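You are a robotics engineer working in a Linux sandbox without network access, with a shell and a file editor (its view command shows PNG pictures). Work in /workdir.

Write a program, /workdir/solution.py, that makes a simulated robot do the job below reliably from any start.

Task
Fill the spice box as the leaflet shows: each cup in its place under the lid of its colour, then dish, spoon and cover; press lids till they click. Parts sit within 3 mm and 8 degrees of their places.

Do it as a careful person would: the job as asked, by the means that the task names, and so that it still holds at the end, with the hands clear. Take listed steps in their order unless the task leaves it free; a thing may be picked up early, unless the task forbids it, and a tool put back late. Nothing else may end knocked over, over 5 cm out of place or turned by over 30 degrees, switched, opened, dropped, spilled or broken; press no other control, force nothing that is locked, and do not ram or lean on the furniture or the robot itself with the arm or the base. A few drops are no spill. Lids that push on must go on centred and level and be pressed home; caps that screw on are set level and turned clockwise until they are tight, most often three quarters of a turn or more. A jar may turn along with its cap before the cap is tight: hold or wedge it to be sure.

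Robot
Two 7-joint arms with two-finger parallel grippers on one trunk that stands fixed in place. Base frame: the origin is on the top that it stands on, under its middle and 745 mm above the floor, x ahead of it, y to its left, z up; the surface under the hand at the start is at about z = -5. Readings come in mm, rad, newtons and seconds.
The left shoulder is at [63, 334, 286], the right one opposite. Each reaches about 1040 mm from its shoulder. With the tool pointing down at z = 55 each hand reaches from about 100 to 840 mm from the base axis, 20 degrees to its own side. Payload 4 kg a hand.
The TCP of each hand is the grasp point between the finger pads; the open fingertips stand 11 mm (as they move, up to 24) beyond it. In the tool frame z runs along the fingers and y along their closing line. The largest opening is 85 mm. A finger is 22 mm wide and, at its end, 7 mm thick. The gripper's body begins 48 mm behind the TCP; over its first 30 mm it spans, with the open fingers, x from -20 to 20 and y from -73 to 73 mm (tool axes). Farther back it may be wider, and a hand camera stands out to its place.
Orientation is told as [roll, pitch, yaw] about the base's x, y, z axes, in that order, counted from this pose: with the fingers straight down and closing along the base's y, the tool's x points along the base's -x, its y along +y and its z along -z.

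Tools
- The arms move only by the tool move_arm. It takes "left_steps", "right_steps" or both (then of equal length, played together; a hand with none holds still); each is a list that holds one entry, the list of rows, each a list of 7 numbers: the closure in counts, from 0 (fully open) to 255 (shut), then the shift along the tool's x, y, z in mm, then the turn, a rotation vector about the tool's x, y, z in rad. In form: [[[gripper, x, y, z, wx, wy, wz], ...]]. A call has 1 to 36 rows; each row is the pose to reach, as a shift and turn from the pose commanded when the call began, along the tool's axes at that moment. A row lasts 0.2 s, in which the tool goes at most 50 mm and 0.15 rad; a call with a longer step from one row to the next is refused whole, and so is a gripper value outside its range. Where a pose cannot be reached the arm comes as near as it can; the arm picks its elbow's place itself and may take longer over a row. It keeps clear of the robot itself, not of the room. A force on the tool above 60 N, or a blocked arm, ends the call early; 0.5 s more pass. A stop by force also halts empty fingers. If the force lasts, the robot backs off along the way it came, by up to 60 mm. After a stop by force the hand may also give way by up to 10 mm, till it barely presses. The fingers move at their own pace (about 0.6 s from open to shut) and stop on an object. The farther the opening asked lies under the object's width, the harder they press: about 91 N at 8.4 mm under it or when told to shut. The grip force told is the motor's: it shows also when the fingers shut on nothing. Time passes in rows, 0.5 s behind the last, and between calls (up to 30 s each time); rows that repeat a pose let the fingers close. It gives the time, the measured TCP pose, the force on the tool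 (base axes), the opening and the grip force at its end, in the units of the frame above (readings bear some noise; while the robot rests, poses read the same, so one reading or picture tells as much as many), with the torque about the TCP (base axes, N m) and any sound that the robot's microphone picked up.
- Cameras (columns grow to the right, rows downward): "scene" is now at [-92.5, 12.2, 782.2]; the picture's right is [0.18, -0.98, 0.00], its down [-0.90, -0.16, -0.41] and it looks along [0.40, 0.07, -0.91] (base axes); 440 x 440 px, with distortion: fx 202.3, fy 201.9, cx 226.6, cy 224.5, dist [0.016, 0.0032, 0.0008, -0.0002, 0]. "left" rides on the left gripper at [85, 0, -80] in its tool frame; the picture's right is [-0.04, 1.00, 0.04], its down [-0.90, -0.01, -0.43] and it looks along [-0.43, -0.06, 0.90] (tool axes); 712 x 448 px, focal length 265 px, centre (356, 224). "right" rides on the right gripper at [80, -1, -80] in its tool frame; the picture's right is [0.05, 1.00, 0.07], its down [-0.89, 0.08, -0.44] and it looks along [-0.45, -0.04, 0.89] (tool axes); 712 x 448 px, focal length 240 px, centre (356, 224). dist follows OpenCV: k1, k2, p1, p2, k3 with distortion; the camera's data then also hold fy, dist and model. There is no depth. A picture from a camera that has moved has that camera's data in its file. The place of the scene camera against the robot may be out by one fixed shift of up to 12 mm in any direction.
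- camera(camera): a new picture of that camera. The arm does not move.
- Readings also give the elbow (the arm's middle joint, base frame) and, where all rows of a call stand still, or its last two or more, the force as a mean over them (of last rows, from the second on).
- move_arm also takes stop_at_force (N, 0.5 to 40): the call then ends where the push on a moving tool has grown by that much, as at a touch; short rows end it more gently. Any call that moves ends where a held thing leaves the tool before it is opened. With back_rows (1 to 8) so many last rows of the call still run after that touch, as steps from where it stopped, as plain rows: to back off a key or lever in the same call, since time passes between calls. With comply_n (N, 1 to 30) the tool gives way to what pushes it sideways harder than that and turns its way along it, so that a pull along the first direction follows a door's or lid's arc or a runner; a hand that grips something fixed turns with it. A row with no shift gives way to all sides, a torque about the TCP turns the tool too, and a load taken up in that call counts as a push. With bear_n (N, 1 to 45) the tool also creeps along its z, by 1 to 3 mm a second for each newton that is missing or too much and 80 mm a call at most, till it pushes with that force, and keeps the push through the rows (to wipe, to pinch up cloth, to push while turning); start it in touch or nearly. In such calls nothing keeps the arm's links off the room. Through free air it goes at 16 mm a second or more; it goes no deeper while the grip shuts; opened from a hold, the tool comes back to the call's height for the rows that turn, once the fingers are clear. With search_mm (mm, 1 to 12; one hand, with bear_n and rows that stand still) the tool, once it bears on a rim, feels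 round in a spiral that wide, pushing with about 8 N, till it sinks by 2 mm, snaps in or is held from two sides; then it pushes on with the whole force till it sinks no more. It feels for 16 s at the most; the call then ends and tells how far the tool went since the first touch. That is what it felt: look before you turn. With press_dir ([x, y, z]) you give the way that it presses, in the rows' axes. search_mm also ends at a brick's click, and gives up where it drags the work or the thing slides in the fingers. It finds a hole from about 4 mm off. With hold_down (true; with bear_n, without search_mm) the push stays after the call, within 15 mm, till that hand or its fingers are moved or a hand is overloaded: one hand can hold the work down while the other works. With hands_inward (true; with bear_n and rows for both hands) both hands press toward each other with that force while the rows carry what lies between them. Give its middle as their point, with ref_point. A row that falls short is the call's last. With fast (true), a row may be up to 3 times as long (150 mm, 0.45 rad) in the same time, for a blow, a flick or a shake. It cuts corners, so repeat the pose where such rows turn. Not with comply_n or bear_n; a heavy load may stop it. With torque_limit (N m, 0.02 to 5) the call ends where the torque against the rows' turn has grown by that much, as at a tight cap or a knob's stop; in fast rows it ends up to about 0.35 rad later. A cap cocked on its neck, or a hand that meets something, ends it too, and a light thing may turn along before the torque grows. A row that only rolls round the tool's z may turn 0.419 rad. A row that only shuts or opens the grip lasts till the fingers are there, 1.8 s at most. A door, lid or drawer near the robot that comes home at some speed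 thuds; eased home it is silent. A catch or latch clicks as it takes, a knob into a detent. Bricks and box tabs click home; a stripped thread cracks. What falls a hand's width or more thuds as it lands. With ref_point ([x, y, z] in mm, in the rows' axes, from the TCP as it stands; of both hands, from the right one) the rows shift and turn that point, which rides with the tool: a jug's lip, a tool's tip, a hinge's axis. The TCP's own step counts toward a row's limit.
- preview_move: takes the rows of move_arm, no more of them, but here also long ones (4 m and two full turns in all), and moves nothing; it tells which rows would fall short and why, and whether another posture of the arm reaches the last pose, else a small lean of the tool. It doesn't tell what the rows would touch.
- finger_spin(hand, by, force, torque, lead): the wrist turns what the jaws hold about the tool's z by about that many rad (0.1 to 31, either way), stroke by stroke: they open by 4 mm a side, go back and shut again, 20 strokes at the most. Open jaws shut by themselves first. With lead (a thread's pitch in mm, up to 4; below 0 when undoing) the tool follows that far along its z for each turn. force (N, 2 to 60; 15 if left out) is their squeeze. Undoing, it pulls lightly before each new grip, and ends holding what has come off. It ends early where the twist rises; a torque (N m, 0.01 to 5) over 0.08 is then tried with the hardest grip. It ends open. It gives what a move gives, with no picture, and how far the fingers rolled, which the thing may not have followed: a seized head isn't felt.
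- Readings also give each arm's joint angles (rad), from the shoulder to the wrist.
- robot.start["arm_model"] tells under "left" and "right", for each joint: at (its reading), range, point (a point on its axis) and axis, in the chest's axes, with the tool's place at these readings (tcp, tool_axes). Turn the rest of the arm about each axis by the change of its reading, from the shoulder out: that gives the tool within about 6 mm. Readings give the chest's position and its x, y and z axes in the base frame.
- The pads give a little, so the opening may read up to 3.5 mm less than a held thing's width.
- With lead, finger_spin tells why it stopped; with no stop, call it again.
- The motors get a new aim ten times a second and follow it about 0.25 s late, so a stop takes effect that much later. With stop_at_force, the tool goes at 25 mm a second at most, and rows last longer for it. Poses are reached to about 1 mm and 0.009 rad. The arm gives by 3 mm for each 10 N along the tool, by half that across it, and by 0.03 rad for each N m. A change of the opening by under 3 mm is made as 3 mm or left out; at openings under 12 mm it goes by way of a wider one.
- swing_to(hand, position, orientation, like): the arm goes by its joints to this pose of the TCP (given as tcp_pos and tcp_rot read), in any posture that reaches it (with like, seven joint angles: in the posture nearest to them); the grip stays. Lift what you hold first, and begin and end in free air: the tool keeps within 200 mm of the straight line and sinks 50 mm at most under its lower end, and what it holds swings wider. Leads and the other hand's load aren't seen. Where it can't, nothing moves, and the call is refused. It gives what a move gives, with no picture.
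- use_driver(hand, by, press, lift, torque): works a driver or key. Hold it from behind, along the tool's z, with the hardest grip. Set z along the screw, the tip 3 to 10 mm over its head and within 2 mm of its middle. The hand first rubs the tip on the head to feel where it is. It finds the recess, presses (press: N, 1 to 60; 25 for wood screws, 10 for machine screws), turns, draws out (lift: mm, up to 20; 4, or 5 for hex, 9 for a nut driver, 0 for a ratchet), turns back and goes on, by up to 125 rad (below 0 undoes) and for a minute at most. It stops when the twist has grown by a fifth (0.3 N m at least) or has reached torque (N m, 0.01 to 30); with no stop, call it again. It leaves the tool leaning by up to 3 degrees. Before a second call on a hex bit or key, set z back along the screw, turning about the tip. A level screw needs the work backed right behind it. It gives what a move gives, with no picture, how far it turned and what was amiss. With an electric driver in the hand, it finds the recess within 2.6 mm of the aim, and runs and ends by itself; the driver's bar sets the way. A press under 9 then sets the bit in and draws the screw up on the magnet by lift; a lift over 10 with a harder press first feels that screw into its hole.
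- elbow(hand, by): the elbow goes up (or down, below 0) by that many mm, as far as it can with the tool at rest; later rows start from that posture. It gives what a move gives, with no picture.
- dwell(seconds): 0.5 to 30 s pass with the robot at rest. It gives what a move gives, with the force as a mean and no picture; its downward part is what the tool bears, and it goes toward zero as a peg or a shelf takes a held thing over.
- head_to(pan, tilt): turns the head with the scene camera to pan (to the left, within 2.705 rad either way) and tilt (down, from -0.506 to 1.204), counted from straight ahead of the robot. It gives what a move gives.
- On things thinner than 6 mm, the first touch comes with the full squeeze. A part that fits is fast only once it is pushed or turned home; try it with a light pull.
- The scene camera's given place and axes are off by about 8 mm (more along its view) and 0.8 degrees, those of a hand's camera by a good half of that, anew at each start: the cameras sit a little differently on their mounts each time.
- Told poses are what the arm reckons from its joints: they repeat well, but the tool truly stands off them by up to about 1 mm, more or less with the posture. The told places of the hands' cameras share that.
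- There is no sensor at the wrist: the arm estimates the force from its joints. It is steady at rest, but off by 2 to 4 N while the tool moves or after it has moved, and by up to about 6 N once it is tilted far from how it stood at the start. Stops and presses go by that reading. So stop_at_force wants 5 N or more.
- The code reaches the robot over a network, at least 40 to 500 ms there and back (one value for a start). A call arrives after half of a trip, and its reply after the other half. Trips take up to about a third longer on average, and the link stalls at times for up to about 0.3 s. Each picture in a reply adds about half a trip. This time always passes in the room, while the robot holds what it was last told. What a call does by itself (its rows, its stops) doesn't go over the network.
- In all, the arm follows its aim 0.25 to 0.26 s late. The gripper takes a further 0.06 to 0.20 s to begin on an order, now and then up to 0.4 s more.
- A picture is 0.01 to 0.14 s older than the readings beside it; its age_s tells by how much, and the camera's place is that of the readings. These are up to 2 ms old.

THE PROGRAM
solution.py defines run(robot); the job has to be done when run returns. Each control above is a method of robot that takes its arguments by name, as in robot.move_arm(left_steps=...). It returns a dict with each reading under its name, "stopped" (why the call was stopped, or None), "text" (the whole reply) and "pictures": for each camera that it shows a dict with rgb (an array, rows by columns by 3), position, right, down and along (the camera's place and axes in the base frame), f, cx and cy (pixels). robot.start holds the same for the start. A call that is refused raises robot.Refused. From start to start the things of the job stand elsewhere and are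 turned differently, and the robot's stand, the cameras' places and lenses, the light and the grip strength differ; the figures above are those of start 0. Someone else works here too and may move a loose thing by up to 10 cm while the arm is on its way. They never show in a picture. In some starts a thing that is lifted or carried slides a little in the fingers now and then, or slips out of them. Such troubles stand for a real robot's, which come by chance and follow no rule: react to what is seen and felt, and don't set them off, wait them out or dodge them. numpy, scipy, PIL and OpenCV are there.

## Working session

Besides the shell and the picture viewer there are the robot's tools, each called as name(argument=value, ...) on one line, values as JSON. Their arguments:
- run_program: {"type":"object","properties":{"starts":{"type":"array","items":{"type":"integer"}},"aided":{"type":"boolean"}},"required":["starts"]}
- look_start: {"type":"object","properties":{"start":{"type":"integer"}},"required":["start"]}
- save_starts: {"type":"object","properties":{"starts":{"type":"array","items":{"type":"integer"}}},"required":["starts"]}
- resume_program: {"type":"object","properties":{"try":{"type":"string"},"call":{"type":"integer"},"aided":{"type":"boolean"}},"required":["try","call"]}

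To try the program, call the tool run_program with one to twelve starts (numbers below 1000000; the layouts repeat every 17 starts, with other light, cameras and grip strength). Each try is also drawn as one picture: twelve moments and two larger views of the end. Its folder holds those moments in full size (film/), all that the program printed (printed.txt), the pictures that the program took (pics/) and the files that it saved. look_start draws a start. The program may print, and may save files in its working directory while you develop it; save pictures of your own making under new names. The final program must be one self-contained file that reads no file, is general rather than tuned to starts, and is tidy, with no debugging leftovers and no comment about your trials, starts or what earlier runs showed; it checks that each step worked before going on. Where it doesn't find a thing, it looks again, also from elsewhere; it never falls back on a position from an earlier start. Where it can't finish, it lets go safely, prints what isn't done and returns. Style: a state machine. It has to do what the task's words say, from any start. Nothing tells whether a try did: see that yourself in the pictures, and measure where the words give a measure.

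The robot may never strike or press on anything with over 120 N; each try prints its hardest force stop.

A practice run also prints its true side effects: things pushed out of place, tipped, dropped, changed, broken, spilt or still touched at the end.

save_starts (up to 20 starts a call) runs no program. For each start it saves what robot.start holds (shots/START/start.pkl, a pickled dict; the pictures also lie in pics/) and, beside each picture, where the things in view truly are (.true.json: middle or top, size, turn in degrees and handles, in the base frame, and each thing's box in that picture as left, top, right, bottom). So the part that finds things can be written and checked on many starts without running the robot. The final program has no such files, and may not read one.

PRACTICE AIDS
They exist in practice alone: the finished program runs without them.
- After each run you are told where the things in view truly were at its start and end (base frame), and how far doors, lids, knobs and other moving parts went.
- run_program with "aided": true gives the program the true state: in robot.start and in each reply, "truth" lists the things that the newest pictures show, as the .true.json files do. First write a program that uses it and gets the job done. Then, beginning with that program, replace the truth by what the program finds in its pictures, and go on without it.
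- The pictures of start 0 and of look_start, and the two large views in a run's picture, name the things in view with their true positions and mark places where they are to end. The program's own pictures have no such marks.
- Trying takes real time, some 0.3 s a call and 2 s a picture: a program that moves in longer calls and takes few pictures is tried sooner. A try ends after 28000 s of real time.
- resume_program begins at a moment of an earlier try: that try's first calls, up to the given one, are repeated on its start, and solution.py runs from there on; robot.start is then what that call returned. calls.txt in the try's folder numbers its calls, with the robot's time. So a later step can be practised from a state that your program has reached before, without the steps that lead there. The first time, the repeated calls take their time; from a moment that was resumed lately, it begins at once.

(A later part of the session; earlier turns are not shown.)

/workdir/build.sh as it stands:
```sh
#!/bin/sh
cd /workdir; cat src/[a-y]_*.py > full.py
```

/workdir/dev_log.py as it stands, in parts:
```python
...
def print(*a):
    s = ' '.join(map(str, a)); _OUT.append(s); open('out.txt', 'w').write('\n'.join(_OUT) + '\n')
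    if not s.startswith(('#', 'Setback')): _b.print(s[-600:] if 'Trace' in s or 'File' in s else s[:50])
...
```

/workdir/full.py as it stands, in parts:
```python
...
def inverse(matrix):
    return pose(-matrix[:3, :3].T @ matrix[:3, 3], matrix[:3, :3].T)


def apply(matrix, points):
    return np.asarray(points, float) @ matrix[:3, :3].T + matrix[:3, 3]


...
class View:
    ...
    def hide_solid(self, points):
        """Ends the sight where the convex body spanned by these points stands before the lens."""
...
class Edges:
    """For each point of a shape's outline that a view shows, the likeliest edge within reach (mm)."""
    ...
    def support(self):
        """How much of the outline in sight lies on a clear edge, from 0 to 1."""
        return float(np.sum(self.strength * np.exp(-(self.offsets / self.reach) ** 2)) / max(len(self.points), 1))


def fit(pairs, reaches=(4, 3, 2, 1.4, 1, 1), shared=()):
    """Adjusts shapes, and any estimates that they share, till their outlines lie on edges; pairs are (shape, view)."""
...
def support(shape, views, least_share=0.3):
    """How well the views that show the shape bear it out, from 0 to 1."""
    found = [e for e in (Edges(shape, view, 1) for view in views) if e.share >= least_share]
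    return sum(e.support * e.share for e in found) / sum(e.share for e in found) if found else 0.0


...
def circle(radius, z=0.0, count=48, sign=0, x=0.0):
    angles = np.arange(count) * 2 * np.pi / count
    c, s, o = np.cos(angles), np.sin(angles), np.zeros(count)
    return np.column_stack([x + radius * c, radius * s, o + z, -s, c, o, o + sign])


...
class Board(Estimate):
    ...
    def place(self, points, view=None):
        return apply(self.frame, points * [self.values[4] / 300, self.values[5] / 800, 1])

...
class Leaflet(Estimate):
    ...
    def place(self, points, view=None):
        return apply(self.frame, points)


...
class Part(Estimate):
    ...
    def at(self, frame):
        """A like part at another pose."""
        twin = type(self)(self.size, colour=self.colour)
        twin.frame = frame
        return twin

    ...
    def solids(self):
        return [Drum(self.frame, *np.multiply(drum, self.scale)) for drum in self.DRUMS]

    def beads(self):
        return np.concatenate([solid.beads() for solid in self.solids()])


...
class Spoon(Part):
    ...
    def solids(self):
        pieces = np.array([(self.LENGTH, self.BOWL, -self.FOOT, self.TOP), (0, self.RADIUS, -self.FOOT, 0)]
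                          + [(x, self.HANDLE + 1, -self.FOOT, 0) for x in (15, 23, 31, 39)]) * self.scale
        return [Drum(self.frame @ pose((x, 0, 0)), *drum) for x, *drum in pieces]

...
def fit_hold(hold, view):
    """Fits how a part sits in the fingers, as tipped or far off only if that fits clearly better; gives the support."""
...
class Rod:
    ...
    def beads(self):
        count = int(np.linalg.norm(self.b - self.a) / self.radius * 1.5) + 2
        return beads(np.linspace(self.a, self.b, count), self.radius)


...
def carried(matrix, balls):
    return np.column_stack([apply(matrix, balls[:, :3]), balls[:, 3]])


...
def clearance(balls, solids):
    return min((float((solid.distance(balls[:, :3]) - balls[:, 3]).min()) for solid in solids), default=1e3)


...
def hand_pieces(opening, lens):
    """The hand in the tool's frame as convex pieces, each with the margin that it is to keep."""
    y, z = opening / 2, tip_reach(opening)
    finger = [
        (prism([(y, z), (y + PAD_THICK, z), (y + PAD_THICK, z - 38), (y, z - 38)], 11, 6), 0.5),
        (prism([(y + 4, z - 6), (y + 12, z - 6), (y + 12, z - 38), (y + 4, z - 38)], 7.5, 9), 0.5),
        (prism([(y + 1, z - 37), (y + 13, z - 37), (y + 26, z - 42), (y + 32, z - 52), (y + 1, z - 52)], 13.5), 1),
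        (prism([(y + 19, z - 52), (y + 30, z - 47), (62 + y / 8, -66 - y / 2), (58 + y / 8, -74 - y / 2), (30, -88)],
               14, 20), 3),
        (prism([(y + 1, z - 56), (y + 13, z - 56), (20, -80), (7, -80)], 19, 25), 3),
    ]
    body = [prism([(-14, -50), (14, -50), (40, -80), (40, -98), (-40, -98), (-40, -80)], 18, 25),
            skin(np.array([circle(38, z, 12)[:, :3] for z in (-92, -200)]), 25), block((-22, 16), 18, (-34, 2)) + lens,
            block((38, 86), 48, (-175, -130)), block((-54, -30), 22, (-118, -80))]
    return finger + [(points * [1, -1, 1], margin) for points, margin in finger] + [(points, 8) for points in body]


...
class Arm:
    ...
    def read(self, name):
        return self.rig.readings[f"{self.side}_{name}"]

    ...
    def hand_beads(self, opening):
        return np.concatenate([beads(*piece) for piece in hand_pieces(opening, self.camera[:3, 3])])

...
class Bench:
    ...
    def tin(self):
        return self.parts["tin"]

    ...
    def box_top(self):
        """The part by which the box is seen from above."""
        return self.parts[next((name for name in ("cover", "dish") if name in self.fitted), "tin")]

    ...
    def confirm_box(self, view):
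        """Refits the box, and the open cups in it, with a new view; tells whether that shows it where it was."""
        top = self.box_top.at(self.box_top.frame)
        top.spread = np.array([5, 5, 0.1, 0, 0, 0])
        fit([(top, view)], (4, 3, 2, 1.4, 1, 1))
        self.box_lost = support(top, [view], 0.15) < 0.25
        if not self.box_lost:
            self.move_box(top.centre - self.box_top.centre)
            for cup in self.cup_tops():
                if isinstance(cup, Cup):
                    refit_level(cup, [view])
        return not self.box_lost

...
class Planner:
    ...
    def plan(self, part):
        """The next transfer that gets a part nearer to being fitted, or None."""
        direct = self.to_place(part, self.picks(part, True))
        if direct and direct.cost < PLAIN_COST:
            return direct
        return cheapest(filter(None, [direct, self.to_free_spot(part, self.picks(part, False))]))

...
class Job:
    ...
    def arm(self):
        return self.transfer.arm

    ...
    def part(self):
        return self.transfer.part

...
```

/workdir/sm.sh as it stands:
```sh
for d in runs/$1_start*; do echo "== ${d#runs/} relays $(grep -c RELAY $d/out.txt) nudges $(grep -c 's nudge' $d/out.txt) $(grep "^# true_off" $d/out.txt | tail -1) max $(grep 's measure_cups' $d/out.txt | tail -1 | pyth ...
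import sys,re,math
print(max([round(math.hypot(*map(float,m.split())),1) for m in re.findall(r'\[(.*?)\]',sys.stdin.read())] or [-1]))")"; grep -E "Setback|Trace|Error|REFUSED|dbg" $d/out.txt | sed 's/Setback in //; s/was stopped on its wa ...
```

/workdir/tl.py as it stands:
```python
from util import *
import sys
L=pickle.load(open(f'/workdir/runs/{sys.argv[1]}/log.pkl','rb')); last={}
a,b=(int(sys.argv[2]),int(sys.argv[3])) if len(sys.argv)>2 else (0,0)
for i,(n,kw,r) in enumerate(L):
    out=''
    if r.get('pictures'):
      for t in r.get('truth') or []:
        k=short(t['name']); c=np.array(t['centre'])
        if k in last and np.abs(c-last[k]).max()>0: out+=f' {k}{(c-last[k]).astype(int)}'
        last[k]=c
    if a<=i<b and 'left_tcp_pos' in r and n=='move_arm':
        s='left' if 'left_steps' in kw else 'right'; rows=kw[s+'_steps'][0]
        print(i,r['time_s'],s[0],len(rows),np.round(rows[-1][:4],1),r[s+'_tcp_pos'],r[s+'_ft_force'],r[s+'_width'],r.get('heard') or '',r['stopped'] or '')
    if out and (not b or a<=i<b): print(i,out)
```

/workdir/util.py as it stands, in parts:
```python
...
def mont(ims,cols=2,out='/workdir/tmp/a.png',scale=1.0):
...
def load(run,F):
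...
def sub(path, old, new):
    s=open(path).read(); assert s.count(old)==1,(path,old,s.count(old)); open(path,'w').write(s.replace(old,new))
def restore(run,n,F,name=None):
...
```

run_program(starts=[37,38,39,40,41,51,52,53])

```text
start 37: the program ran to its end; ended at 764 s after 436 calls; force stops 0; side effects: none; picture: runs/025_start37/film.png
truly, at the start (base frame, mm): spice tin middle [406.0, -255.0, 42.0], turned -66.0 degrees; yellow turmeric cup middle [180.0, 12.0, 23.0], turned -49.0 degrees; red chilli cup middle [383.0, 145.0, 23.0], turned -144.0 degrees; green coriander cup middle [139.0, -190.0, 16.0], turned 101.0 degrees; white ginger cup middle [287.0, 29.0, 23.0], turned 37.0 degrees; blue mustard cup middle [190.0, 109.0, 23.0], turned 70.0 degrees; orange cumin cup middle [242.0, -198.0, 23.0], turned 116.0 degrees; black pepper cup middle [470.0, 77.0, 23.0], turned -69.0 degrees; inner dish middle [388.0, -60.0, 14.0], turned -48.0 degrees; brass spice spoon middle [258.0, -304.0, 10.0], turned 89.0 degrees; yellow cup lid middle [270.0, -401.0, 16.0], turned -29.0 degrees; red cup lid middle [519.0, -695.0, 15.0], turned 57.0 degrees; green cup lid middle [177.0, -429.0, 8.0], turned 4.0 degrees; white cup lid middle [139.0, -561.0, 8.0], turned 47.0 degrees; blue cup lid middle [382.0, -623.0, 16.0], turned 67.0 degrees; orange cup lid middle [448.0, -636.0, 16.0], turned 11.0 degrees
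truly, at the end (base frame, mm): spice tin middle [407.0, -254.0, 42.0], turned -66.0 degrees; inner dish middle [407.0, -253.0, 73.0], turned -84.0 degrees; brass spice spoon middle [383.0, -273.0, 74.0], turned -141.0 degrees; spice tin cover middle [407.0, -254.0, 87.0], turned -47.0 degrees
The spice box is filled and closed.

start 38: the program ran to its end; ended at 814 s after 436 calls; force stops 0; side effects: none; picture: runs/025_start38/film.png
truly, at the start (base frame, mm): spice tin middle [370.0, -83.0, 31.0], turned -86.0 degrees; yellow turmeric cup middle [132.0, 107.0, 6.0], turned 123.0 degrees; red chilli cup middle [365.0, 333.0, 11.0], turned -106.0 degrees; green coriander cup middle [230.0, 182.0, 14.0], turned -67.0 degrees; white ginger cup middle [274.0, 328.0, 11.0], turned -164.0 degrees; blue mustard cup middle [133.0, -251.0, 6.0], turned 170.0 degrees; orange cumin cup middle [141.0, 189.0, 9.0], turned -77.0 degrees; black pepper cup middle [449.0, 333.0, 12.0], turned -44.0 degrees; inner dish middle [363.0, 87.0, 6.0], turned 50.0 degrees; brass spice spoon middle [238.0, -63.0, 3.0], turned -62.0 degrees; yellow cup lid middle [328.0, -503.0, 4.0], turned -172.0 degrees; red cup lid middle [500.0, -515.0, 0.0], turned 163.0 degrees; green cup lid middle [242.0, -168.0, 7.0], turned -160.0 degrees; white cup lid middle [235.0, -265.0, 7.0], turned 56.0 degrees; blue cup lid middle [217.0, -465.0, 7.0], turned 80.0 degrees; orange cup lid middle [381.0, -401.0, 7.0], turned 81.0 degrees
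truly, at the end (base frame, mm): spice tin middle [370.0, -84.0, 31.0], turned -86.0 degrees; yellow turmeric cup middle [369.0, -85.0, 18.0], turned 82.0 degrees; red chilli cup middle [403.0, -121.0, 18.0], turned -170.0 degrees; green coriander cup middle [419.0, -75.0, 18.0], turned -120.0 degrees; white ginger cup middle [387.0, -38.0, 18.0], turned -168.0 degrees; blue mustard cup middle [337.0, -46.0, 18.0], turned 128.0 degrees; orange cumin cup middle [322.0, -93.0, 18.0], turned -73.0 degrees; black pepper cup middle [354.0, -131.0, 18.0], turned -64.0 degrees; inner dish middle [370.0, -83.0, 58.0], turned 31.0 degrees; brass spice spoon middle [348.0, -98.0, 59.0], turned -146.0 degrees; yellow cup lid middle [369.0, -85.0, 39.0], turned -55.0 degrees; red cup lid middle [403.0, -121.0, 39.0], turned -70.0 degrees; green cup lid middle [419.0, -75.0, 39.0], turned -175.0 degrees; white cup lid middle [387.0, -38.0, 39.0], turned 41.0 degrees; blue cup lid middle [337.0, -46.0, 39.0], turned 100.0 degrees; orange cup lid middle [322.0, -93.0, 39.0], turned 125.0 degrees
The spice box is filled and closed.

start 39: the program ran to its end; ended at 783 s after 433 calls; force stops 0; side effects: none; picture: runs/025_start39/film.png
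truly, at the start (base frame, mm): spice tin middle [389.0, -46.0, 38.0], turned -90.0 degrees; yellow turmeric cup middle [404.0, 285.0, 18.0], turned -70.0 degrees; red chilli cup middle [199.0, 324.0, 18.0], turned -160.0 degrees; green coriander cup middle [130.0, 34.0, 11.0], turned -2.0 degrees; white ginger cup middle [388.0, 364.0, 18.0], turned 69.0 degrees; blue mustard cup middle [267.0, 336.0, 18.0], turned 33.0 degrees; orange cumin cup middle [117.0, 209.0, 11.0], turned -78.0 degrees; black pepper cup middle [262.0, -80.0, 18.0], turned 75.0 degrees; inner dish middle [354.0, 143.0, 9.0], turned -43.0 degrees; brass spice spoon middle [125.0, -223.0, -2.0], turned -18.0 degrees; yellow cup lid middle [360.0, -424.0, 11.0], turned 128.0 degrees; red cup lid middle [653.0, -438.0, 3.0], turned 144.0 degrees; green cup lid middle [259.0, -149.0, 11.0], turned 104.0 degrees; white cup lid middle [183.0, -398.0, 3.0], turned 120.0 degrees; blue cup lid middle [267.0, -241.0, 11.0], turned -130.0 degrees; orange cup lid middle [449.0, -404.0, 11.0], turned -153.0 degrees
truly, at the end (base frame, mm): spice tin middle [391.0, -46.0, 38.0], turned -90.0 degrees; spice tin cover middle [391.0, -46.0, 83.0], turned 164.0 degrees; yellow towel middle [117.0, -772.0, 13.0], its own corners [[153.0, -878.0, -7.0], [195.0, -817.0, 7.0], [47.0, -654.0, -7.0], [155.0, -843.0, 35.0]], 18% lying open; red tray middle [370.0, -820.0, 2.0], turned -84.0 degrees
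The spice box is filled and closed.

start 40: the program ran to its end; ended at 893 s after 477 calls; force stops 0; side effects: none; picture: runs/025_start40/film.png
truly, at the start (base frame, mm): spice tin middle [366.0, -162.0, 38.0], turned -89.0 degrees; yellow turmeric cup middle [247.0, -35.0, 21.0], turned -106.0 degrees; red chilli cup middle [409.0, 259.0, 21.0], turned -8.0 degrees; green coriander cup middle [53.0, 127.0, 13.0], turned -176.0 degrees; white ginger cup middle [520.0, 203.0, 18.0], turned -157.0 degrees; blue mustard cup middle [241.0, 282.0, 21.0], turned -29.0 degrees; orange cumin cup middle [95.0, 39.0, 13.0], turned 95.0 degrees; black pepper cup middle [480.0, 280.0, 21.0], turned 151.0 degrees; inner dish middle [391.0, 44.0, 13.0], turned 152.0 degrees; brass spice spoon middle [242.0, -102.0, 10.0], turned 140.0 degrees; yellow cup lid middle [264.0, -480.0, 14.0], turned 34.0 degrees; red cup lid middle [420.0, -572.0, 12.0], turned -20.0 degrees; green cup lid middle [105.0, -235.0, 7.0], turned 20.0 degrees; blue cup lid middle [236.0, -191.0, 14.0], turned 179.0 degrees; orange cup lid middle [337.0, -534.0, 14.0], turned 170.0 degrees; spice tin cover middle [343.0, -344.0, 19.0], turned -86.0 degrees
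truly, at the end (base frame, mm): spice tin middle [367.0, -163.0, 38.0], turned -89.0 degrees; green coriander cup middle [416.0, -160.0, 25.0], turned 97.0 degrees; white ginger cup middle [388.0, -118.0, 25.0], turned 89.0 degrees; blue mustard cup middle [338.0, -123.0, 25.0], turned 179.0 degrees; orange cumin cup middle [317.0, -167.0, 25.0], turned 14.0 degrees; black pepper cup middle [347.0, -210.0, 25.0], turned -149.0 degrees; inner dish middle [367.0, -163.0, 66.0], turned 138.0 degrees; brass spice spoon middle [343.0, -176.0, 66.0], turned -152.0 degrees; yellow cup lid middle [368.0, -163.0, 46.0], turned 104.0 degrees; red cup lid middle [397.0, -203.0, 46.0], turned -179.0 degrees; green cup lid middle [416.0, -160.0, 46.0], turned -46.0 degrees; white cup lid middle [388.0, -118.0, 46.0], turned 139.0 degrees; blue cup lid middle [338.0, -123.0, 46.0], turned 135.0 degrees; orange cup lid middle [317.0, -167.0, 46.0], turned -116.0 degrees; black cup lid middle [347.0, -210.0, 46.0], turned 130.0 degrees; spice tin cover middle [367.0, -163.0, 78.0], turned -56.0 degrees
The spice box is filled and closed.

start 41: the program ran to its end; ended at 1079 s after 623 calls; force stops 0; side effects: none; picture: runs/025_start41/film.png
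truly, at the start (base frame, mm): spice tin middle [376.0, -73.0, 41.0], turned 80.0 degrees; yellow turmeric cup middle [356.0, 320.0, 22.0], turned -32.0 degrees; red chilli cup middle [296.0, 235.0, 22.0], turned 98.0 degrees; green coriander cup middle [145.0, 40.0, 14.0], turned -4.0 degrees; white ginger cup middle [229.0, 11.0, 22.0], turned 11.0 degrees; blue mustard cup middle [218.0, 279.0, 22.0], turned -149.0 degrees; orange cumin cup middle [137.0, 173.0, 14.0], turned -81.0 degrees; black pepper cup middle [513.0, 357.0, 14.0], turned -108.0 degrees; inner dish middle [366.0, 121.0, 12.0], turned 50.0 degrees; brass spice spoon middle [239.0, -79.0, 9.0], turned 89.0 degrees; yellow cup lid middle [339.0, -498.0, 12.0], turned -104.0 degrees; red cup lid middle [566.0, -388.0, 7.0], turned 118.0 degrees; green cup lid middle [229.0, -421.0, 14.0], turned -28.0 degrees; white cup lid middle [236.0, -223.0, 14.0], turned -81.0 degrees; blue cup lid middle [376.0, -436.0, 14.0], turned 108.0 degrees; orange cup lid middle [105.0, -220.0, 7.0], turned 152.0 degrees
truly, at the end (base frame, mm): spice tin middle [381.0, -74.0, 41.0], turned 81.0 degrees; spice tin cover middle [381.0, -74.0, 86.0], turned 55.0 degrees; red tray middle [291.0, -765.0, 6.0], turned -110.0 degrees; yellow towel middle [29.0, -755.0, 17.0], its own corners [[54.0, -864.0, -3.0], [102.0, -808.0, 10.0], [-27.0, -630.0, -3.0], [60.0, -829.0, 39.0]], 18% lying open
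The spice box is filled and closed.

start 51: the program ran to its end; ended at 934 s after 444 calls; force stops 0; side effects: none; picture: runs/025_start51/film.png
truly, at the start (base frame, mm): spice tin middle [398.0, 21.0, 35.0], turned -91.0 degrees; yellow turmeric cup middle [165.0, 290.0, 11.0], turned -86.0 degrees; red chilli cup middle [426.0, 461.0, 17.0], turned 118.0 degrees; green coriander cup middle [117.0, 193.0, 11.0], turned -115.0 degrees; white ginger cup middle [498.0, 371.0, 18.0], turned -107.0 degrees; blue mustard cup middle [255.0, 152.0, 18.0], turned -2.0 degrees; orange cumin cup middle [368.0, 372.0, 18.0], turned -27.0 degrees; black pepper cup middle [253.0, 405.0, 18.0], turned 49.0 degrees; inner dish middle [423.0, 242.0, 11.0], turned -28.0 degrees; brass spice spoon middle [266.0, 64.0, 8.0], turned -93.0 degrees; yellow cup lid middle [311.0, -324.0, 12.0], turned 177.0 degrees; red cup lid middle [554.0, -286.0, 4.0], turned 50.0 degrees; green cup lid middle [175.0, -98.0, 9.0], turned 85.0 degrees; white cup lid middle [100.0, -203.0, 4.0], turned 148.0 degrees; blue cup lid middle [199.0, -292.0, 12.0], turned -107.0 degrees; orange cup lid middle [379.0, -283.0, 12.0], turned -77.0 degrees
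truly, at the end (base frame, mm): spice tin middle [399.0, 22.0, 35.0], turned -92.0 degrees; inner dish middle [399.0, 22.0, 62.0], turned -64.0 degrees; brass spice spoon middle [375.0, 9.0, 62.0], turned -153.0 degrees; spice tin cover middle [399.0, 22.0, 74.0], turned -52.0 degrees; red tray middle [199.0, -692.0, 5.0], turned -102.0 degrees; yellow towel middle [-19.0, -607.0, 16.0], its own corners [[-6.0, -718.0, -4.0], [48.0, -667.0, 9.0], [-64.0, -477.0, -4.0], [4.0, -684.0, 38.0]], 18% lying open
The spice box is filled and closed.

start 52: the program ran to its end; ended at 917 s after 474 calls; force stops 0; side effects: none; picture: runs/025_start52/film.png
truly, at the start (base frame, mm): spice tin middle [367.0, 121.0, 45.0], turned 98.0 degrees; yellow turmeric cup middle [264.0, 229.0, 26.0], turned 17.0 degrees; red chilli cup middle [436.0, 537.0, 23.0], turned 80.0 degrees; green coriander cup middle [170.0, 340.0, 18.0], turned -148.0 degrees; white ginger cup middle [240.0, 292.0, 26.0], turned 173.0 degrees; blue mustard cup middle [343.0, 462.0, 26.0], turned 60.0 degrees; black pepper cup middle [525.0, 493.0, 24.0], turned -54.0 degrees; inner dish middle [398.0, 327.0, 16.0], turned 101.0 degrees; brass spice spoon middle [227.0, 131.0, 13.0], turned -96.0 degrees; yellow cup lid middle [236.0, -28.0, 18.0], turned 14.0 degrees; red cup lid middle [503.0, -234.0, 17.0], turned -124.0 degrees; green cup lid middle [401.0, -231.0, 18.0], turned -114.0 degrees; white cup lid middle [203.0, -194.0, 18.0], turned -175.0 degrees; blue cup lid middle [319.0, -283.0, 15.0], turned 82.0 degrees; orange cup lid middle [143.0, -3.0, 11.0], turned -54.0 degrees; black cup lid middle [120.0, -126.0, 11.0], turned -117.0 degrees
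truly, at the end (base frame, mm): spice tin middle [369.0, 120.0, 45.0], turned 98.0 degrees; inner dish middle [369.0, 120.0, 75.0], turned 73.0 degrees; brass spice spoon middle [342.0, 106.0, 76.0], turned -151.0 degrees; spice tin cover middle [369.0, 120.0, 89.0], turned 127.0 degrees; red tray middle [241.0, -579.0, 10.0], turned -86.0 degrees; yellow towel middle [26.0, -540.0, 20.0], its own corners [[47.0, -650.0, 1.0], [97.0, -595.0, 14.0], [-27.0, -414.0, 1.0], [54.0, -615.0, 43.0]], 18% lying open
The spice box is filled and closed.

start 53: the program ran to its end; ended at 943 s after 482 calls; force stops 0; side effects: none; picture: runs/025_start53/film.png
truly, at the start (base frame, mm): spice tin middle [351.0, -11.0, 37.0], turned -89.0 degrees; yellow turmeric cup middle [11.0, 182.0, 11.0], turned -143.0 degrees; red chilli cup middle [351.0, 394.0, 19.0], turned -18.0 degrees; green coriander cup middle [254.0, 256.0, 19.0], turned -119.0 degrees; white ginger cup middle [217.0, 71.0, 19.0], turned 43.0 degrees; blue mustard cup middle [305.0, 316.0, 19.0], turned -179.0 degrees; orange cumin cup middle [475.0, 337.0, 19.0], turned 13.0 degrees; black pepper cup middle [255.0, 137.0, 19.0], turned -144.0 degrees; inner dish middle [394.0, 172.0, 11.0], turned 79.0 degrees; brass spice spoon middle [221.0, -4.0, 7.0], turned 80.0 degrees; yellow cup lid middle [200.0, -247.0, 12.0], turned -177.0 degrees; red cup lid middle [553.0, -325.0, 4.0], turned -138.0 degrees; green cup lid middle [224.0, -370.0, 12.0], turned 86.0 degrees; white cup lid middle [333.0, -354.0, 12.0], turned 128.0 degrees; blue cup lid middle [242.0, -103.0, 12.0], turned 42.0 degrees; orange cup lid middle [114.0, -139.0, 4.0], turned 152.0 degrees
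truly, at the end (base frame, mm): spice tin middle [354.0, -11.0, 37.0], turned -89.0 degrees; spice tin cover middle [354.0, -11.0, 79.0], turned 56.0 degrees; red tray middle [191.0, -678.0, 4.0], turned -84.0 degrees; yellow towel middle [-45.0, -652.0, 15.0], its own corners [[-30.0, -762.0, -5.0], [23.0, -711.0, 9.0], [-90.0, -522.0, -5.0], [-21.0, -728.0, 37.0]], 18% lying open
The spice box is filled and closed.
```

```bash
cd /workdir && sh sm.sh 025 12; ls runs/025_start41 runs/025_start41/film
```

```text
== 025_start37 relays 1 nudges 1  max 1.4
      1 sight: the green lid has slid in the fingers
      1 approach: the spoon lies a little differently
== 025_start38 relays 3 nudges 1  max 1.3
      1 approach: the yellow cup is no longer where it was
      1 sight: the orange cup has slid in the fingers
== 025_start39 relays 0 nudges 1  max 1.5
      1 approach: the blue cup is no longer where it was
== 025_start40 relays 3 nudges 1  max 1.4
      1 approach: the dish lies a little differently
== 025_start41 relays 1 nudges 4  max 1.6
      1 sight: the black lid has slid in the fingers
      6 sight: the box is no longer where it was
== 025_start51 relays 2 nudges 1  max 1.7
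      1 carry: the left arm  7 (left hand): the held thing left the tool
== 025_start52 relays 1 nudges 1  max 1.6
      1 carry: the right arm  16 (right hand): the held thing left the tool
== 025_start53 relays 1 nudges 1  max 1.6
      1 grasp: the fingers shut to 0.0 mm on the white lid
      1 grasp: the fingers shut to 0.0 mm on the spoon
      1 sight: the spoon has slid in the fingers
      1 set_down: the spoon met something over its place
      1 approach: the spoon lies a little differently
runs/025_start41:
calls.txt
film
film.png
log.pkl
out.txt
pics
printed.txt
snap.pkl
solution.py

runs/025_start41/film:
00_0s.png
01_33s.png
02_91s.png
03_123s.png
04_178s.png
05_253s.png
06_353s.png
07_489s.png
08_675s.png
09_791s.png
10_929s.png
11_1079s.png
```

View /workdir/runs/025_start41/film.png

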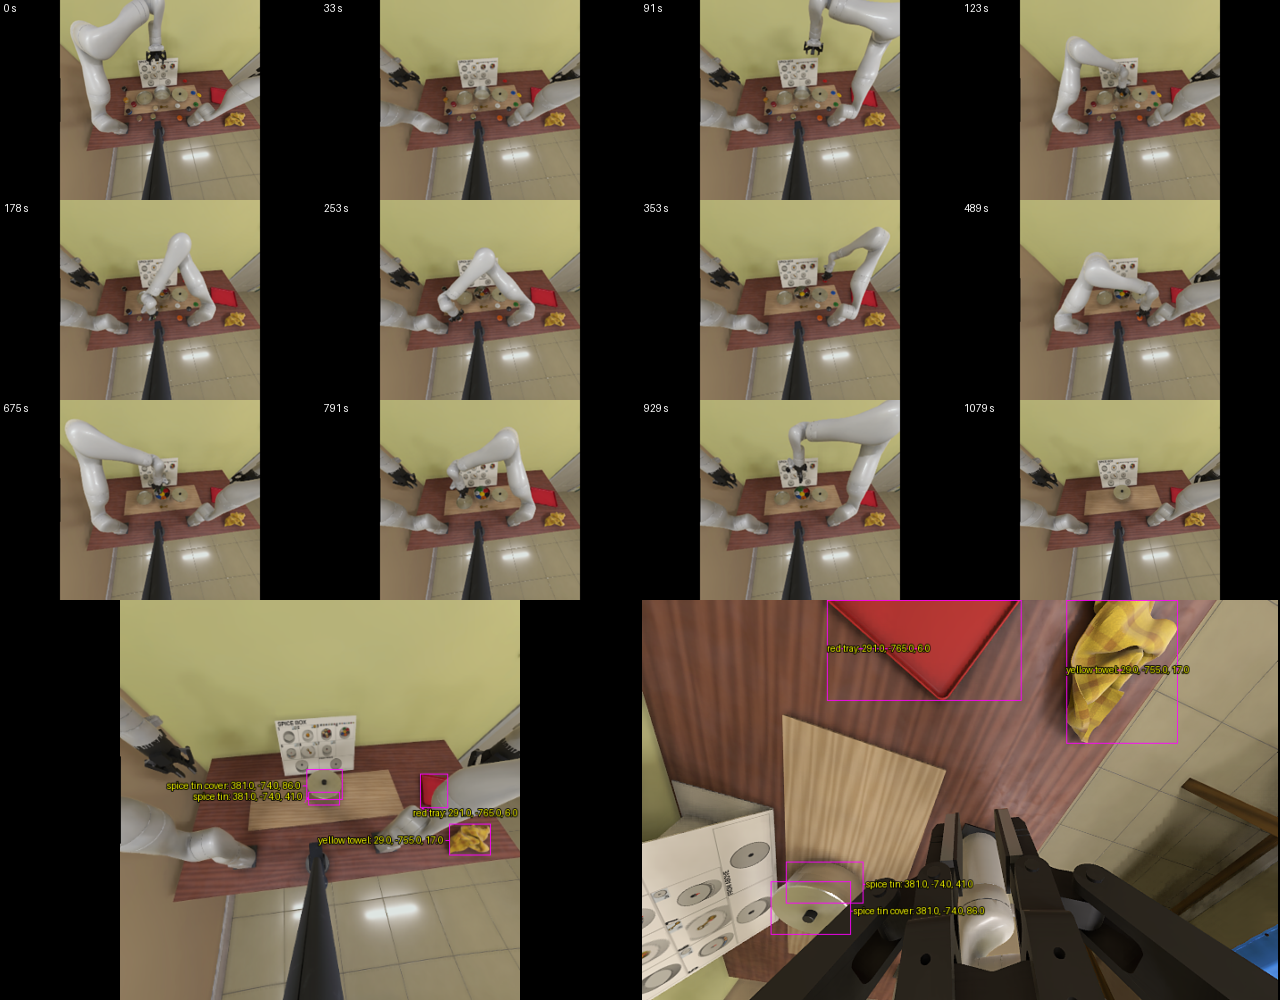

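```bash
cd /workdir && grep -n -B4 -A3 "box is no longer" runs/025_start41/out.txt | cut -c1-150 | head -60; echo; grep -B3 -A6 "Setback" runs/025_start53/out.txt | cut -c1-150
```

```text
113-#425 730s choose dish right risk 0.0 w 12.9 drop 0 cost 1.7 
114-#425 745s approach  sup 0.81
115-#432 752s grasp width 12.8 f 28.6
116-#438 755s sight hold [-0.6  0.2  0. ] q 0.74 held  tin 
117:Setback in sight: the box is no longer where it was
118-#439 757s recover 
119-#441 757s rethink 
120-#443 762s sight hold [-0.2 -0.2  0. ] q 0.78 held  tin 
--
124-#454 780s choose dish right risk 0.0 w 12.9 drop 0 cost 1.7 
125-#454 792s approach  sup 0.82
126-#458 799s grasp width 12.8 f 28.6
127-#464 802s sight hold [0.1 0.1 0. ] q 0.68 held  tin 
128:Setback in sight: the box is no longer where it was
129-#465 804s recover 
130-#467 804s rethink 
131-#469 809s sight hold [ 0.1 -0.1  0. ] q 0.80 held  tin 
--
135-#482 833s choose dish right risk 0.0 w 12.9 drop 0 cost 1.7 
136-#482 845s approach  sup 0.82
137-#486 852s grasp width 12.8 f 28.7
138-#492 856s sight hold [ 0.3 -0.1  0. ] q 0.74 held  tin 
139:Setback in sight: the box is no longer where it was
140-#493 858s recover 
141-#495 858s rethink 
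142-#497 863s sight hold [0.3 0.1 0. ] q 0.77 held  tin 
--
146-#509 884s choose dish right risk 0.0 w 12.9 drop 0 cost 1.7 
147-#509 893s approach  sup 0.81
148-#512 900s grasp width 12.8 f 29.0
149-#518 903s sight hold [0.2 0.2 0. ] q 0.70 held  tin 
150:Setback in sight: the box is no longer where it was
151-#519 905s recover 
152-#521 905s rethink 
153-#523 910s sight hold [0.1 0.  0. ] q 0.76 held  tin 
--
157-#535 930s choose dish right risk 0.0 w 12.9 drop 0 cost 1.7 
158-#535 939s approach  sup 0.84
159-#538 946s grasp width 12.8 f 28.9
160-#544 949s sight hold [-0.1  1.2  0. ] q 0.70 held  tin 
161:Setback in sight: the box is no longer where it was
162-#545 951s recover 
163-#547 951s rethink 
164-#549 956s sight hold [-0.4 -0.4  0. ] q 0.74 held  tin 
--
174-#576 1004s choose spoon left risk 0.0 w 8.6 drop 0 cost 7.1 
175-#576 1017s approach  sup 0.48
176-#582 1025s grasp width 8.4 f 28.5
177-#590 1031s sight hold [ 0.2 -0.5  0. ] q 0.75 held  tin 
178:Setback in sight: the box is no longer where it was
179-#591 1032s recover 
180-#592 1032s rethink 
181-#594 1034s sight hold [-0.4  0.2  0. ] q 0.78 held  tin 

#240 502s choose white lid right risk 0.0 w 15.0 drop 0 cost 3.6 
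#240 512s approach  sup 0.80
#245 518s grasp width 0.0 f 28.2
Setback in grasp: the fingers shut to 0.0 mm on the white lid
#248 524s recover 
#251 524s choose 
#251 534s search s 0.998 n 18
#258 534s choose white lid left risk 0.0 w 15.0 drop 0 cost 3.3 
#258 553s approach  sup 0.79
#264 561s grasp width 14.8 f 35.1
--
#387 769s choose spoon left risk 0.0 w 8.0 drop 0 cost 6.2 
#387 773s approach  sup 0.57
#390 780s grasp width 0.0 f 28.1
Setback in grasp: the fingers shut to 0.0 mm on the spoon
#393 785s recover 
#396 785s choose 
#396 803s search s 0.998 n 18
#406 803s choose spoon right risk 1.0 w 26.8 drop 0 cost 10.0 RELAY
#406 812s approach  sup 0.62
#410 821s grasp width 25.9 f 35.1
#416 824s sight hold [ -1.8   5.  -19. ] q 0.73 held  tin 
Setback in sight: the spoon has slid in the fingers
#417 827s recover 
#419 827s rethink 
#421 830s sight hold [-0.2  0.4  0. ] q 0.77 held  tin 
#423 838s set_down dz [0.2 0.  6.2] F [0.0, -0.5, 2.1] snap
Setback in set_down: the spoon met something over its place
#425 842s recover 
#427 842s rethink 
#429 845s sight hold [-0.   0.3  0. ] q 0.75 held  tin 
#431 853s set_down dz [0.5 0.5 5.6] F [-0.8, -1.4, 1.4] snap
#435 856s choose spoon left risk 0.0 w 8.0 drop 0 cost 5.2 
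#435 870s approach  sup 0.57
Setback in approach: the spoon lies a little differently
#441 875s recover 
#444 875s choose spoon left risk 0.0 w 8.0 drop 0 cost 5.0 
#444 877s approach  sup 0.58
#447 885s grasp width 8.1 f 34.8
#454 892s sight hold [-0.3 -1.2  0. ] q 0.78 held  tin 
#456 898s set_down dz [ 0.6 -0.6  0.5] F [0.5, -0.4, 2.1] snap
```

```bash
cd /workdir && sed -n '104,124p;164,186p' runs/025_start41/out.txt | cut -c1-170; cat > t27.py <<'E'
from util import *
import full as F
from full import *
run='025_start41'; ims=[]
for n in (438,443,549,590):
    job,b,view,L=restore(run,n,F,'sight'); v=view(n+1); h=job.hold; fit_hold(h,v)
    v.hide_solid(apply(v.tool,job.part.at(h.frame).beads()[:,:3]))
    top=b.box_top.at(b.box_top.frame); top.spread=np.array([5,5,.1,0,0,0]); fit([(top,v)],(4,3,2,1.4,1,1)); e=Edges(top,v,1)
    print(n,e.share,e.support,top.centre-b.box_top.centre,b.box_top.centre)
    im=v.rgb[...,::-1].copy()
    for p in e.pixels: cv2.circle(im,tuple(p.round().astype(int)),1,(255,0,255),-1)
    ims.append(im)
mont(ims,2)
E
python t27.py
```

```text
#372 649s measure_cups yel[-0.9 -0.8] red[ 0.  -1.5] gre[-0.9 -1.7] whi[-0.4 -0.2] blu[-2.4 -0.4] ora[0.8 0.9] bla[ 0.3 -1.5]
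#380 649s choose blue lid left risk 0.0 w 16.1 drop 0 cost 1.4 
#380 675s nudge yel[-0.9 -0.8] red[ 0.  -1.5] gre[-0.9 -1.7] whi[-0.4 -0.2] blu[0. 0.] ora[0.8 0.9] bla[ 0.3 -1.5]
#394 675s choose 
#394 689s measure_cups yel[-0.8 -0.9] red[ 0.3 -1.5] gre[-0.8 -1.7] whi[-0.3 -0.2] blu[-0.7  0.1] ora[ 0.4 -0.5] bla[ 0.6 -1.6]
#402 689s choose green lid left risk 0.0 w 16.1 drop 0 cost 1.5 
#402 713s nudge yel[-0.8 -0.9] red[ 0.3 -1.5] gre[0. 0.] whi[-0.3 -0.2] blu[-0.7  0.1] ora[ 0.4 -0.5] bla[ 0.6 -1.6]
#416 713s choose 
#416 730s measure_cups yel[-0.8 -0.9] red[-0.  -1.6] gre[0.1 0.2] whi[ 0.  -0.3] blu[-0.5  0.3] ora[ 0.3 -0.2] bla[ 0.2 -1.5]
#425 730s choose dish right risk 0.0 w 12.9 drop 0 cost 1.7 
#425 745s approach  sup 0.81
#432 752s grasp width 12.8 f 28.6
#438 755s sight hold [-0.6  0.2  0. ] q 0.74 held  tin 
Setback in sight: the box is no longer where it was
#439 757s recover 
#441 757s rethink 
#443 762s sight hold [-0.2 -0.2  0. ] q 0.78 held  tin 
#445 768s set_down dz [-0.1 -0.2  0.1] F [-0.5, 0.2, 3.7] snap
#448 772s choose 
#448 780s search_box 
#454 780s choose dish right risk 0.0 w 12.9 drop 0 cost 1.7 
#549 956s sight hold [-0.4 -0.4  0. ] q 0.74 held  tin 
#551 963s set_down dz [ 0.3  0.4 -0.1] F [-0.1, -1.0, 0.8] snap
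#554 966s choose 
#554 974s search_box 
#560 974s choose dish right risk 0.0 w 12.9 drop 0 cost 1.7 
#560 986s approach  sup 0.81
#564 992s grasp width 12.8 f 28.7
#570 996s sight hold [-0.9  0.6  0. ] q 0.75 held  tin 
#572 1001s set_down dz [-0.1 -0.4 -0.1] F [-0.1, -0.4, 0.0] snap
#575 1004s inspect  sup 0.00 off [ 0.1 -0.4  0. ]
#576 1004s choose spoon left risk 0.0 w 8.6 drop 0 cost 7.1 
#576 1017s approach  sup 0.48
#582 1025s grasp width 8.4 f 28.5
#590 1031s sight hold [ 0.2 -0.5  0. ] q 0.75 held  tin 
Setback in sight: the box is no longer where it was
#591 1032s recover 
#592 1032s rethink 
#594 1034s sight hold [-0.4  0.2  0. ] q 0.78 held  tin 
#596 1039s set_down dz [ 0.2 -0.2  1.2] F [-0.3, -1.7, 1.1] snap
#599 1042s inspect  sup 0.00 off [ 0.5 -0.6  0. ]
#600 1042s choose cover left risk 0.0 w 25.8 drop 0 cost 2.0 
#600 1048s approach  sup 0.74
#603 1055s grasp width 25.6 f 28.7
438 0.14545454545454545 0.8884866799883097 [ 0.32938739 -0.09660931  0.00346339] [375.38864594 -73.80799238  78.74594574]
443 0.24742268041237114 0.7675652965858387 [ 0.74780288 -0.59052562  0.00062249] [375.38864594 -73.80799238  78.74594574]
549 0.2358974358974359 0.7611381455533589 [ 0.34959256 -0.44949185 -0.00069452] [375.61724549 -73.81918385  78.67416768]
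590 0.6354166666666666 0.17934232771884412 [-0.76555305 -0.36854681 -0.02755471] [375.72498634 -74.15254713  80.80631364]
```

View /workdir/tmp/a.png

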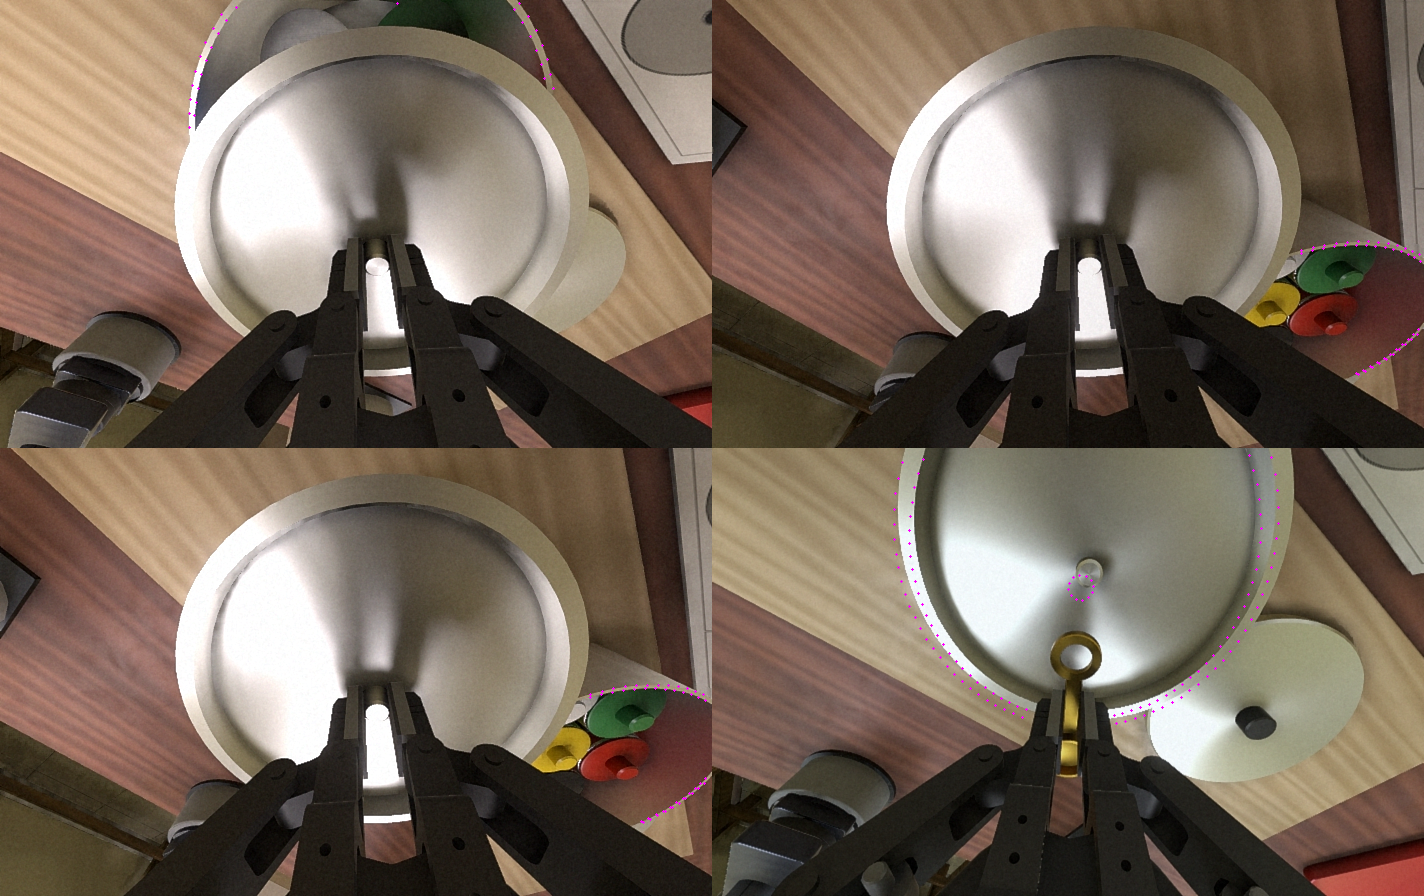

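```bash
cd /workdir && cat > t27.py <<'E'
from util import *
import full as F,sys,glob
from full import *
np.set_printoptions(precision=1)
for d in sorted(glob.glob(f'runs/{sys.argv[1]}_*')):
    run=d[5:]; SN=pickle.load(open(f'{d}/snap.pkl','rb')); out=[]
    for S,N in zip(SN,SN[1:]):
        m=N['parts']['tin'][2][:2,3]-S['parts']['tin'][2][:2,3]
        if np.hypot(*m)>1.3: out.append(f"{S['n']} {S['name']} {S['transfer'] and S['transfer'][0]} {m}")
    sh=[]
    for S in SN:
        if S['name']=='sight' and S['transfer'][0] in('Dish','Cover') and S['transfer'][8] and len(sys.argv)>2:
            job,b,view,L=restore(run,S['n'],F,'sight'); v=view(S['n']+1); h=job.hold
            v.hide_solid(apply(v.tool,job.part.at(h.frame).beads()[:,:3])); sh.append(round(float(Edges(b.box_top,v,1).share),2))
    print(run,round(SN[-1]['size'][0],2),sh,out)
E
python t27.py 025 1; python tl.py 025_start41 576 590 | cut -c1-140
```

```text
025_start37 1.07 [0.36, 0.34] []
025_start38 0.95 [0.39, 0.36] []
025_start39 1.08 [0.33, 0.31] []
025_start40 0.96 [0.35, 0.35] ['102 sight Cup [-1.4  0.1]', '107 inspect Cup [0.1 1.4]', '122 sight Cup [ 1.3 -0.5]']
025_start41 1.08 [0.14, 0.13, 0.13, 0.13, 0.14, 0.14, 0.27] ['590 sight Spoon [6.8 0.6]']
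025_start51 0.93 [0.39, 0.35] ['112 sight Cup [1.1 1.2]', '168 inspect Cup [-1.   1.1]', '210 sight Cup [1.3 0.5]', '250 sight Lid [1.5 0.6]']
025_start52 1.07 [0.24, 0.27] ['136 sight Cup [ 1.  -0.9]', '169 sight Cup [-1.  1.]', '318 sight Lid [-1.   1.2]']
025_start53 1.0 [0.34, 0.33] ['454 sight Spoon [ 2.2 -0.6]']
578 1009.4 r 21 [ 197.  -494.7  233.6 -162.3] [191.4, -588.5, 330.0] [0.2, 0.3, 0.3] 18.8  
581 1016.7 l 21 [ 196.  -296.8  443.8  241.9] [227.2, -81.2, 88.7] [-1.2, -0.4, 0.2] 19.6  
583 1018.6 l 5 [196.   -0.7  -6.4  41.8] [240.5, -81.5, 48.2] [0.0, -0.1, -0.1] 19.6  
584 1020.9 l 11 [196.   -0.6   0.9  24.9] [239.2, -81.0, 33.6] [-0.3, 0.5, 0.0] 19.6  stopped in row 9 (left hand): the force on the tool ch
585 1022.6 l 6 [196.   -0.1  -0.4  10.3] [239.6, -81.0, 29.2] [-0.4, -1.3, -0.2] 19.6  stopped in row 5 (left hand): the force on the tool c
586 1024.0 l 2 [255.   0.   0.   0.] [239.6, -81.0, 29.2] [-0.2, -1.4, -0.2] 8.4  
587 1025.1 l 3 [255.  -0.   0. -15.] [239.8, -80.8, 44.4] [-0.5, -0.5, -1.2] 8.4  
589 1029.8 l 20 [255.   22.3 -79.5 -76.3] [318.9, -104.9, 119.6] [-1.7, -0.6, -0.4] 8.4  
```

```bash
cd /workdir && python - <<'E'
from util import *
sub('src/f_body.py','''               14, 20), 3),''','''               14, 8), 3),''')
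sub('src/h_bench.py','support(top, [view], 0.15) < 0.25','support(top, [view], 0.07) < 0.25')
E
sh build.sh; python - <<'E'
from util import *
import full as F,time
from full import *
np.set_printoptions(precision=1)
for n in (245,258):
    job,b,view,L=restore('025_start53',n,F); print(n,b.parts['white lid'].centre)
for run,n in (('025_start41',576),('025_start53',387),('025_start37',None),('025_start38',None),('025_start39',None),('025_start40',None),('025_start51',None),('025_start52',None)):
    SN=pickle.load(open(f'runs/{run}/snap.pkl','rb')); n=[S['n'] for S in SN if S['name']=='approach' and S['transfer'][0]=='Spoon'][0]
    job,b,view,L=restore(run,n,F,'approach'); t=job.transfer; hb=t.arm.hand_beads(t.grip.opening); t0=time.time(); p=job.planner.plan(job.part)
    print(run,len(hb),'old',t.fitting,round(t.grip.width),round(clearance(carried(t.pick,hb),b.parts['dish'].solids()+b.tin.solids()),1),'new',p.fitting,round(p.grip.width),round(p.cost,1),round(clearance(carried(p.pick,p.arm.hand_beads(p.grip.opening)),b.parts['dish'].solids()+b.tin.solids()),1),round(time.time()-t0,1))
E
grep -h -A7 "choose spoon.*w 2[0-9]" runs/025*/out.txt | cut -c1-120
```

```text
245 [ 333.9 -353.6   10.3]
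258 [ 277.  -304.9   10.3]
025_start41 738 old True 9 4.0 new True 9 7.1 4.0 0.1
025_start53 738 old True 8 -0.7 new False 27 9.2 26.4 0.8
025_start37 738 old True 9 20.7 new True 9 7.2 20.7 0.0
025_start38 738 old True 8 9.5 new True 8 4.6 9.5 0.1
025_start39 738 old True 9 132.6 new True 9 7.2 132.6 0.0
025_start40 738 old True 8 20.2 new True 8 4.8 20.2 0.1
025_start51 738 old True 7 14.5 new True 7 5.4 14.5 0.1
025_start52 738 old True 9 0.8 new True 9 6.3 0.8 0.1
#406 803s choose spoon right risk 1.0 w 26.8 drop 0 cost 10.0 RELAY
#406 812s approach  sup 0.62
#410 821s grasp width 25.9 f 35.1
#416 824s sight hold [ -1.8   5.  -19. ] q 0.73 held  tin 
Setback in sight: the spoon has slid in the fingers
#417 827s recover 
#419 827s rethink 
#421 830s sight hold [-0.2  0.4  0. ] q 0.77 held  tin 
```

```bash
cd /workdir && cat > t28.py <<'E'
from util import *
import full as F,time
from full import *
np.set_printoptions(precision=1); ims=[]
for run in ('025_start41','025_start53','025_start52'):
    SN=pickle.load(open(f'runs/{run}/snap.pkl','rb')); n=[S['n'] for S in SN if S['name']=='grasp' and S['transfer'][0]=='Spoon'][0]
    job,b,view,L=restore(run,n,F,'grasp'); t=job.transfer; hb=t.arm.hand_beads(t.grip.opening)
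    v=view(n); im=v.rgb[...,::-1].copy()
    for p in Edges(b.box_top,v,1).pixels: cv2.circle(im,tuple(p.round().astype(int)),1,(255,0,255),-1)
    ims.append(im)
    for i in range(n+1,n+6):
        job.rig.readings=r=L[i][2]; T=t.arm.pose; rim=apply(inverse(T),b.box_top.place(circle(81,0,360)[:,:3])); k=np.argmin(np.hypot(*rim[:,:2].T))
        print(run,i,T[:3,3],'rim in tool',rim[k],'clear',round(clearance(carried(T,hb),b.box_top.solids()),1),t.arm.read('ft_force'),t.arm.read('width'),(r['stopped'] or '')[30:110])
mont(ims,2,scale=0.9)
E
python t28.py
```

```text
025_start41 583 [240.5 -81.5  48.2] rim in tool [ -3.8 -48.1 -32.7] clear 1.2 [0.0, -0.1, -0.1] 19.6 
025_start41 584 [239.2 -81.   33.6] rim in tool [ -3.3 -49.7 -47. ] clear -3.4 [-0.3, 0.5, 0.0] 19.6 the force on the tool changed by as much as was asked; the commanded pose now li
025_start41 585 [239.6 -81.   29.2] rim in tool [ -3.3 -49.2 -51.5] clear -4.0 [-0.4, -1.3, -0.2] 19.6 the force on the tool changed by as much as was asked; the commanded pose now li
025_start41 586 [239.6 -81.   29.2] rim in tool [ -3.3 -49.2 -51.5] clear -4.0 [-0.2, -1.4, -0.2] 8.4 
025_start41 587 [239.8 -80.8  44.4] rim in tool [ -3.1 -49.  -36.3] clear -0.7 [-0.5, -0.5, -1.2] 8.4 
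025_start53 391 [221.3  -5.4  47.6] rim in tool [ -7.7 -49.2 -26.8] clear 2.7 [0.6, -0.5, 1.0] 18.9 
025_start53 392 [220.6  -6.   30. ] rim in tool [ -7.1 -50.1 -44.3] clear -3.4 [1.7, 0.1, 1.2] 18.9  the force on the tool changed by as much as was asked; the commanded pose now l
025_start53 393 [221.5  -6.   30.2] rim in tool [ -6.9 -49.1 -44.2] clear -3.6 [1.3, -0.5, 1.1] 0.0 
025_start53 394 [221.5  -6.   30.2] rim in tool [ -6.9 -49.1 -44.2] clear -3.6 [1.3, -0.5, 1.1] 0.0 
025_start53 395 [221.5  -6.   30.3] rim in tool [ -6.9 -49.1 -44.1] clear -3.5 [1.3, -0.5, 1.5] 5.9 
025_start52 436 [226.6 132.5  51.9] rim in tool [  2.8  56.2 -33. ] clear 6.6 [-0.6, 2.0, -1.2] 19.3 
025_start52 437 [226.  132.8  32. ] rim in tool [  2.5  56.9 -52.6] clear 0.7 [-2.5, 1.0, 1.4] 19.3 : the force on the tool changed by as much as was asked; the commanded pose now 
025_start52 438 [227.5 132.2  31.9] rim in tool [  1.4  55.4 -52.7] clear -0.8 [-0.1, 1.6, 0.3] 8.4 
025_start52 439 [228.1 132.4  47.1] rim in tool [  2.6  54.8 -37.5] clear 3.1 [-0.9, 1.0, -0.6] 8.4 Traceback (most recent call last):
  File "/workdir/t28.py", line 12, in <module>
    job.rig.readings=r=L[i][2]; T=t.arm.pose; rim=apply(inverse(T),b.box_top.place(circle(81,0,360)[:,:3])); k=np.argmin(np.hypot(*rim[:,:2].T))
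                                  ^^^^^^^^^^
  File "/workdir/full.py", line 1120, in pose
    return pose(self.read("tcp_pos"), Rotation.from_euler("xyz", self.read("tcp_rot")).as_matrix() @ TOOL_AT_ZERO)
                ~~~~~~~~~^^^^^^^^^^^
  File "/workdir/full.py", line 1116, in read
    return self.rig.readings[f"{self.side}_{name}"]
           ~~~~~~~~~~~~~~~~~^^^^^^^^^^^^^^^^^^^^^^^
KeyError: 'right_tcp_pos'
```

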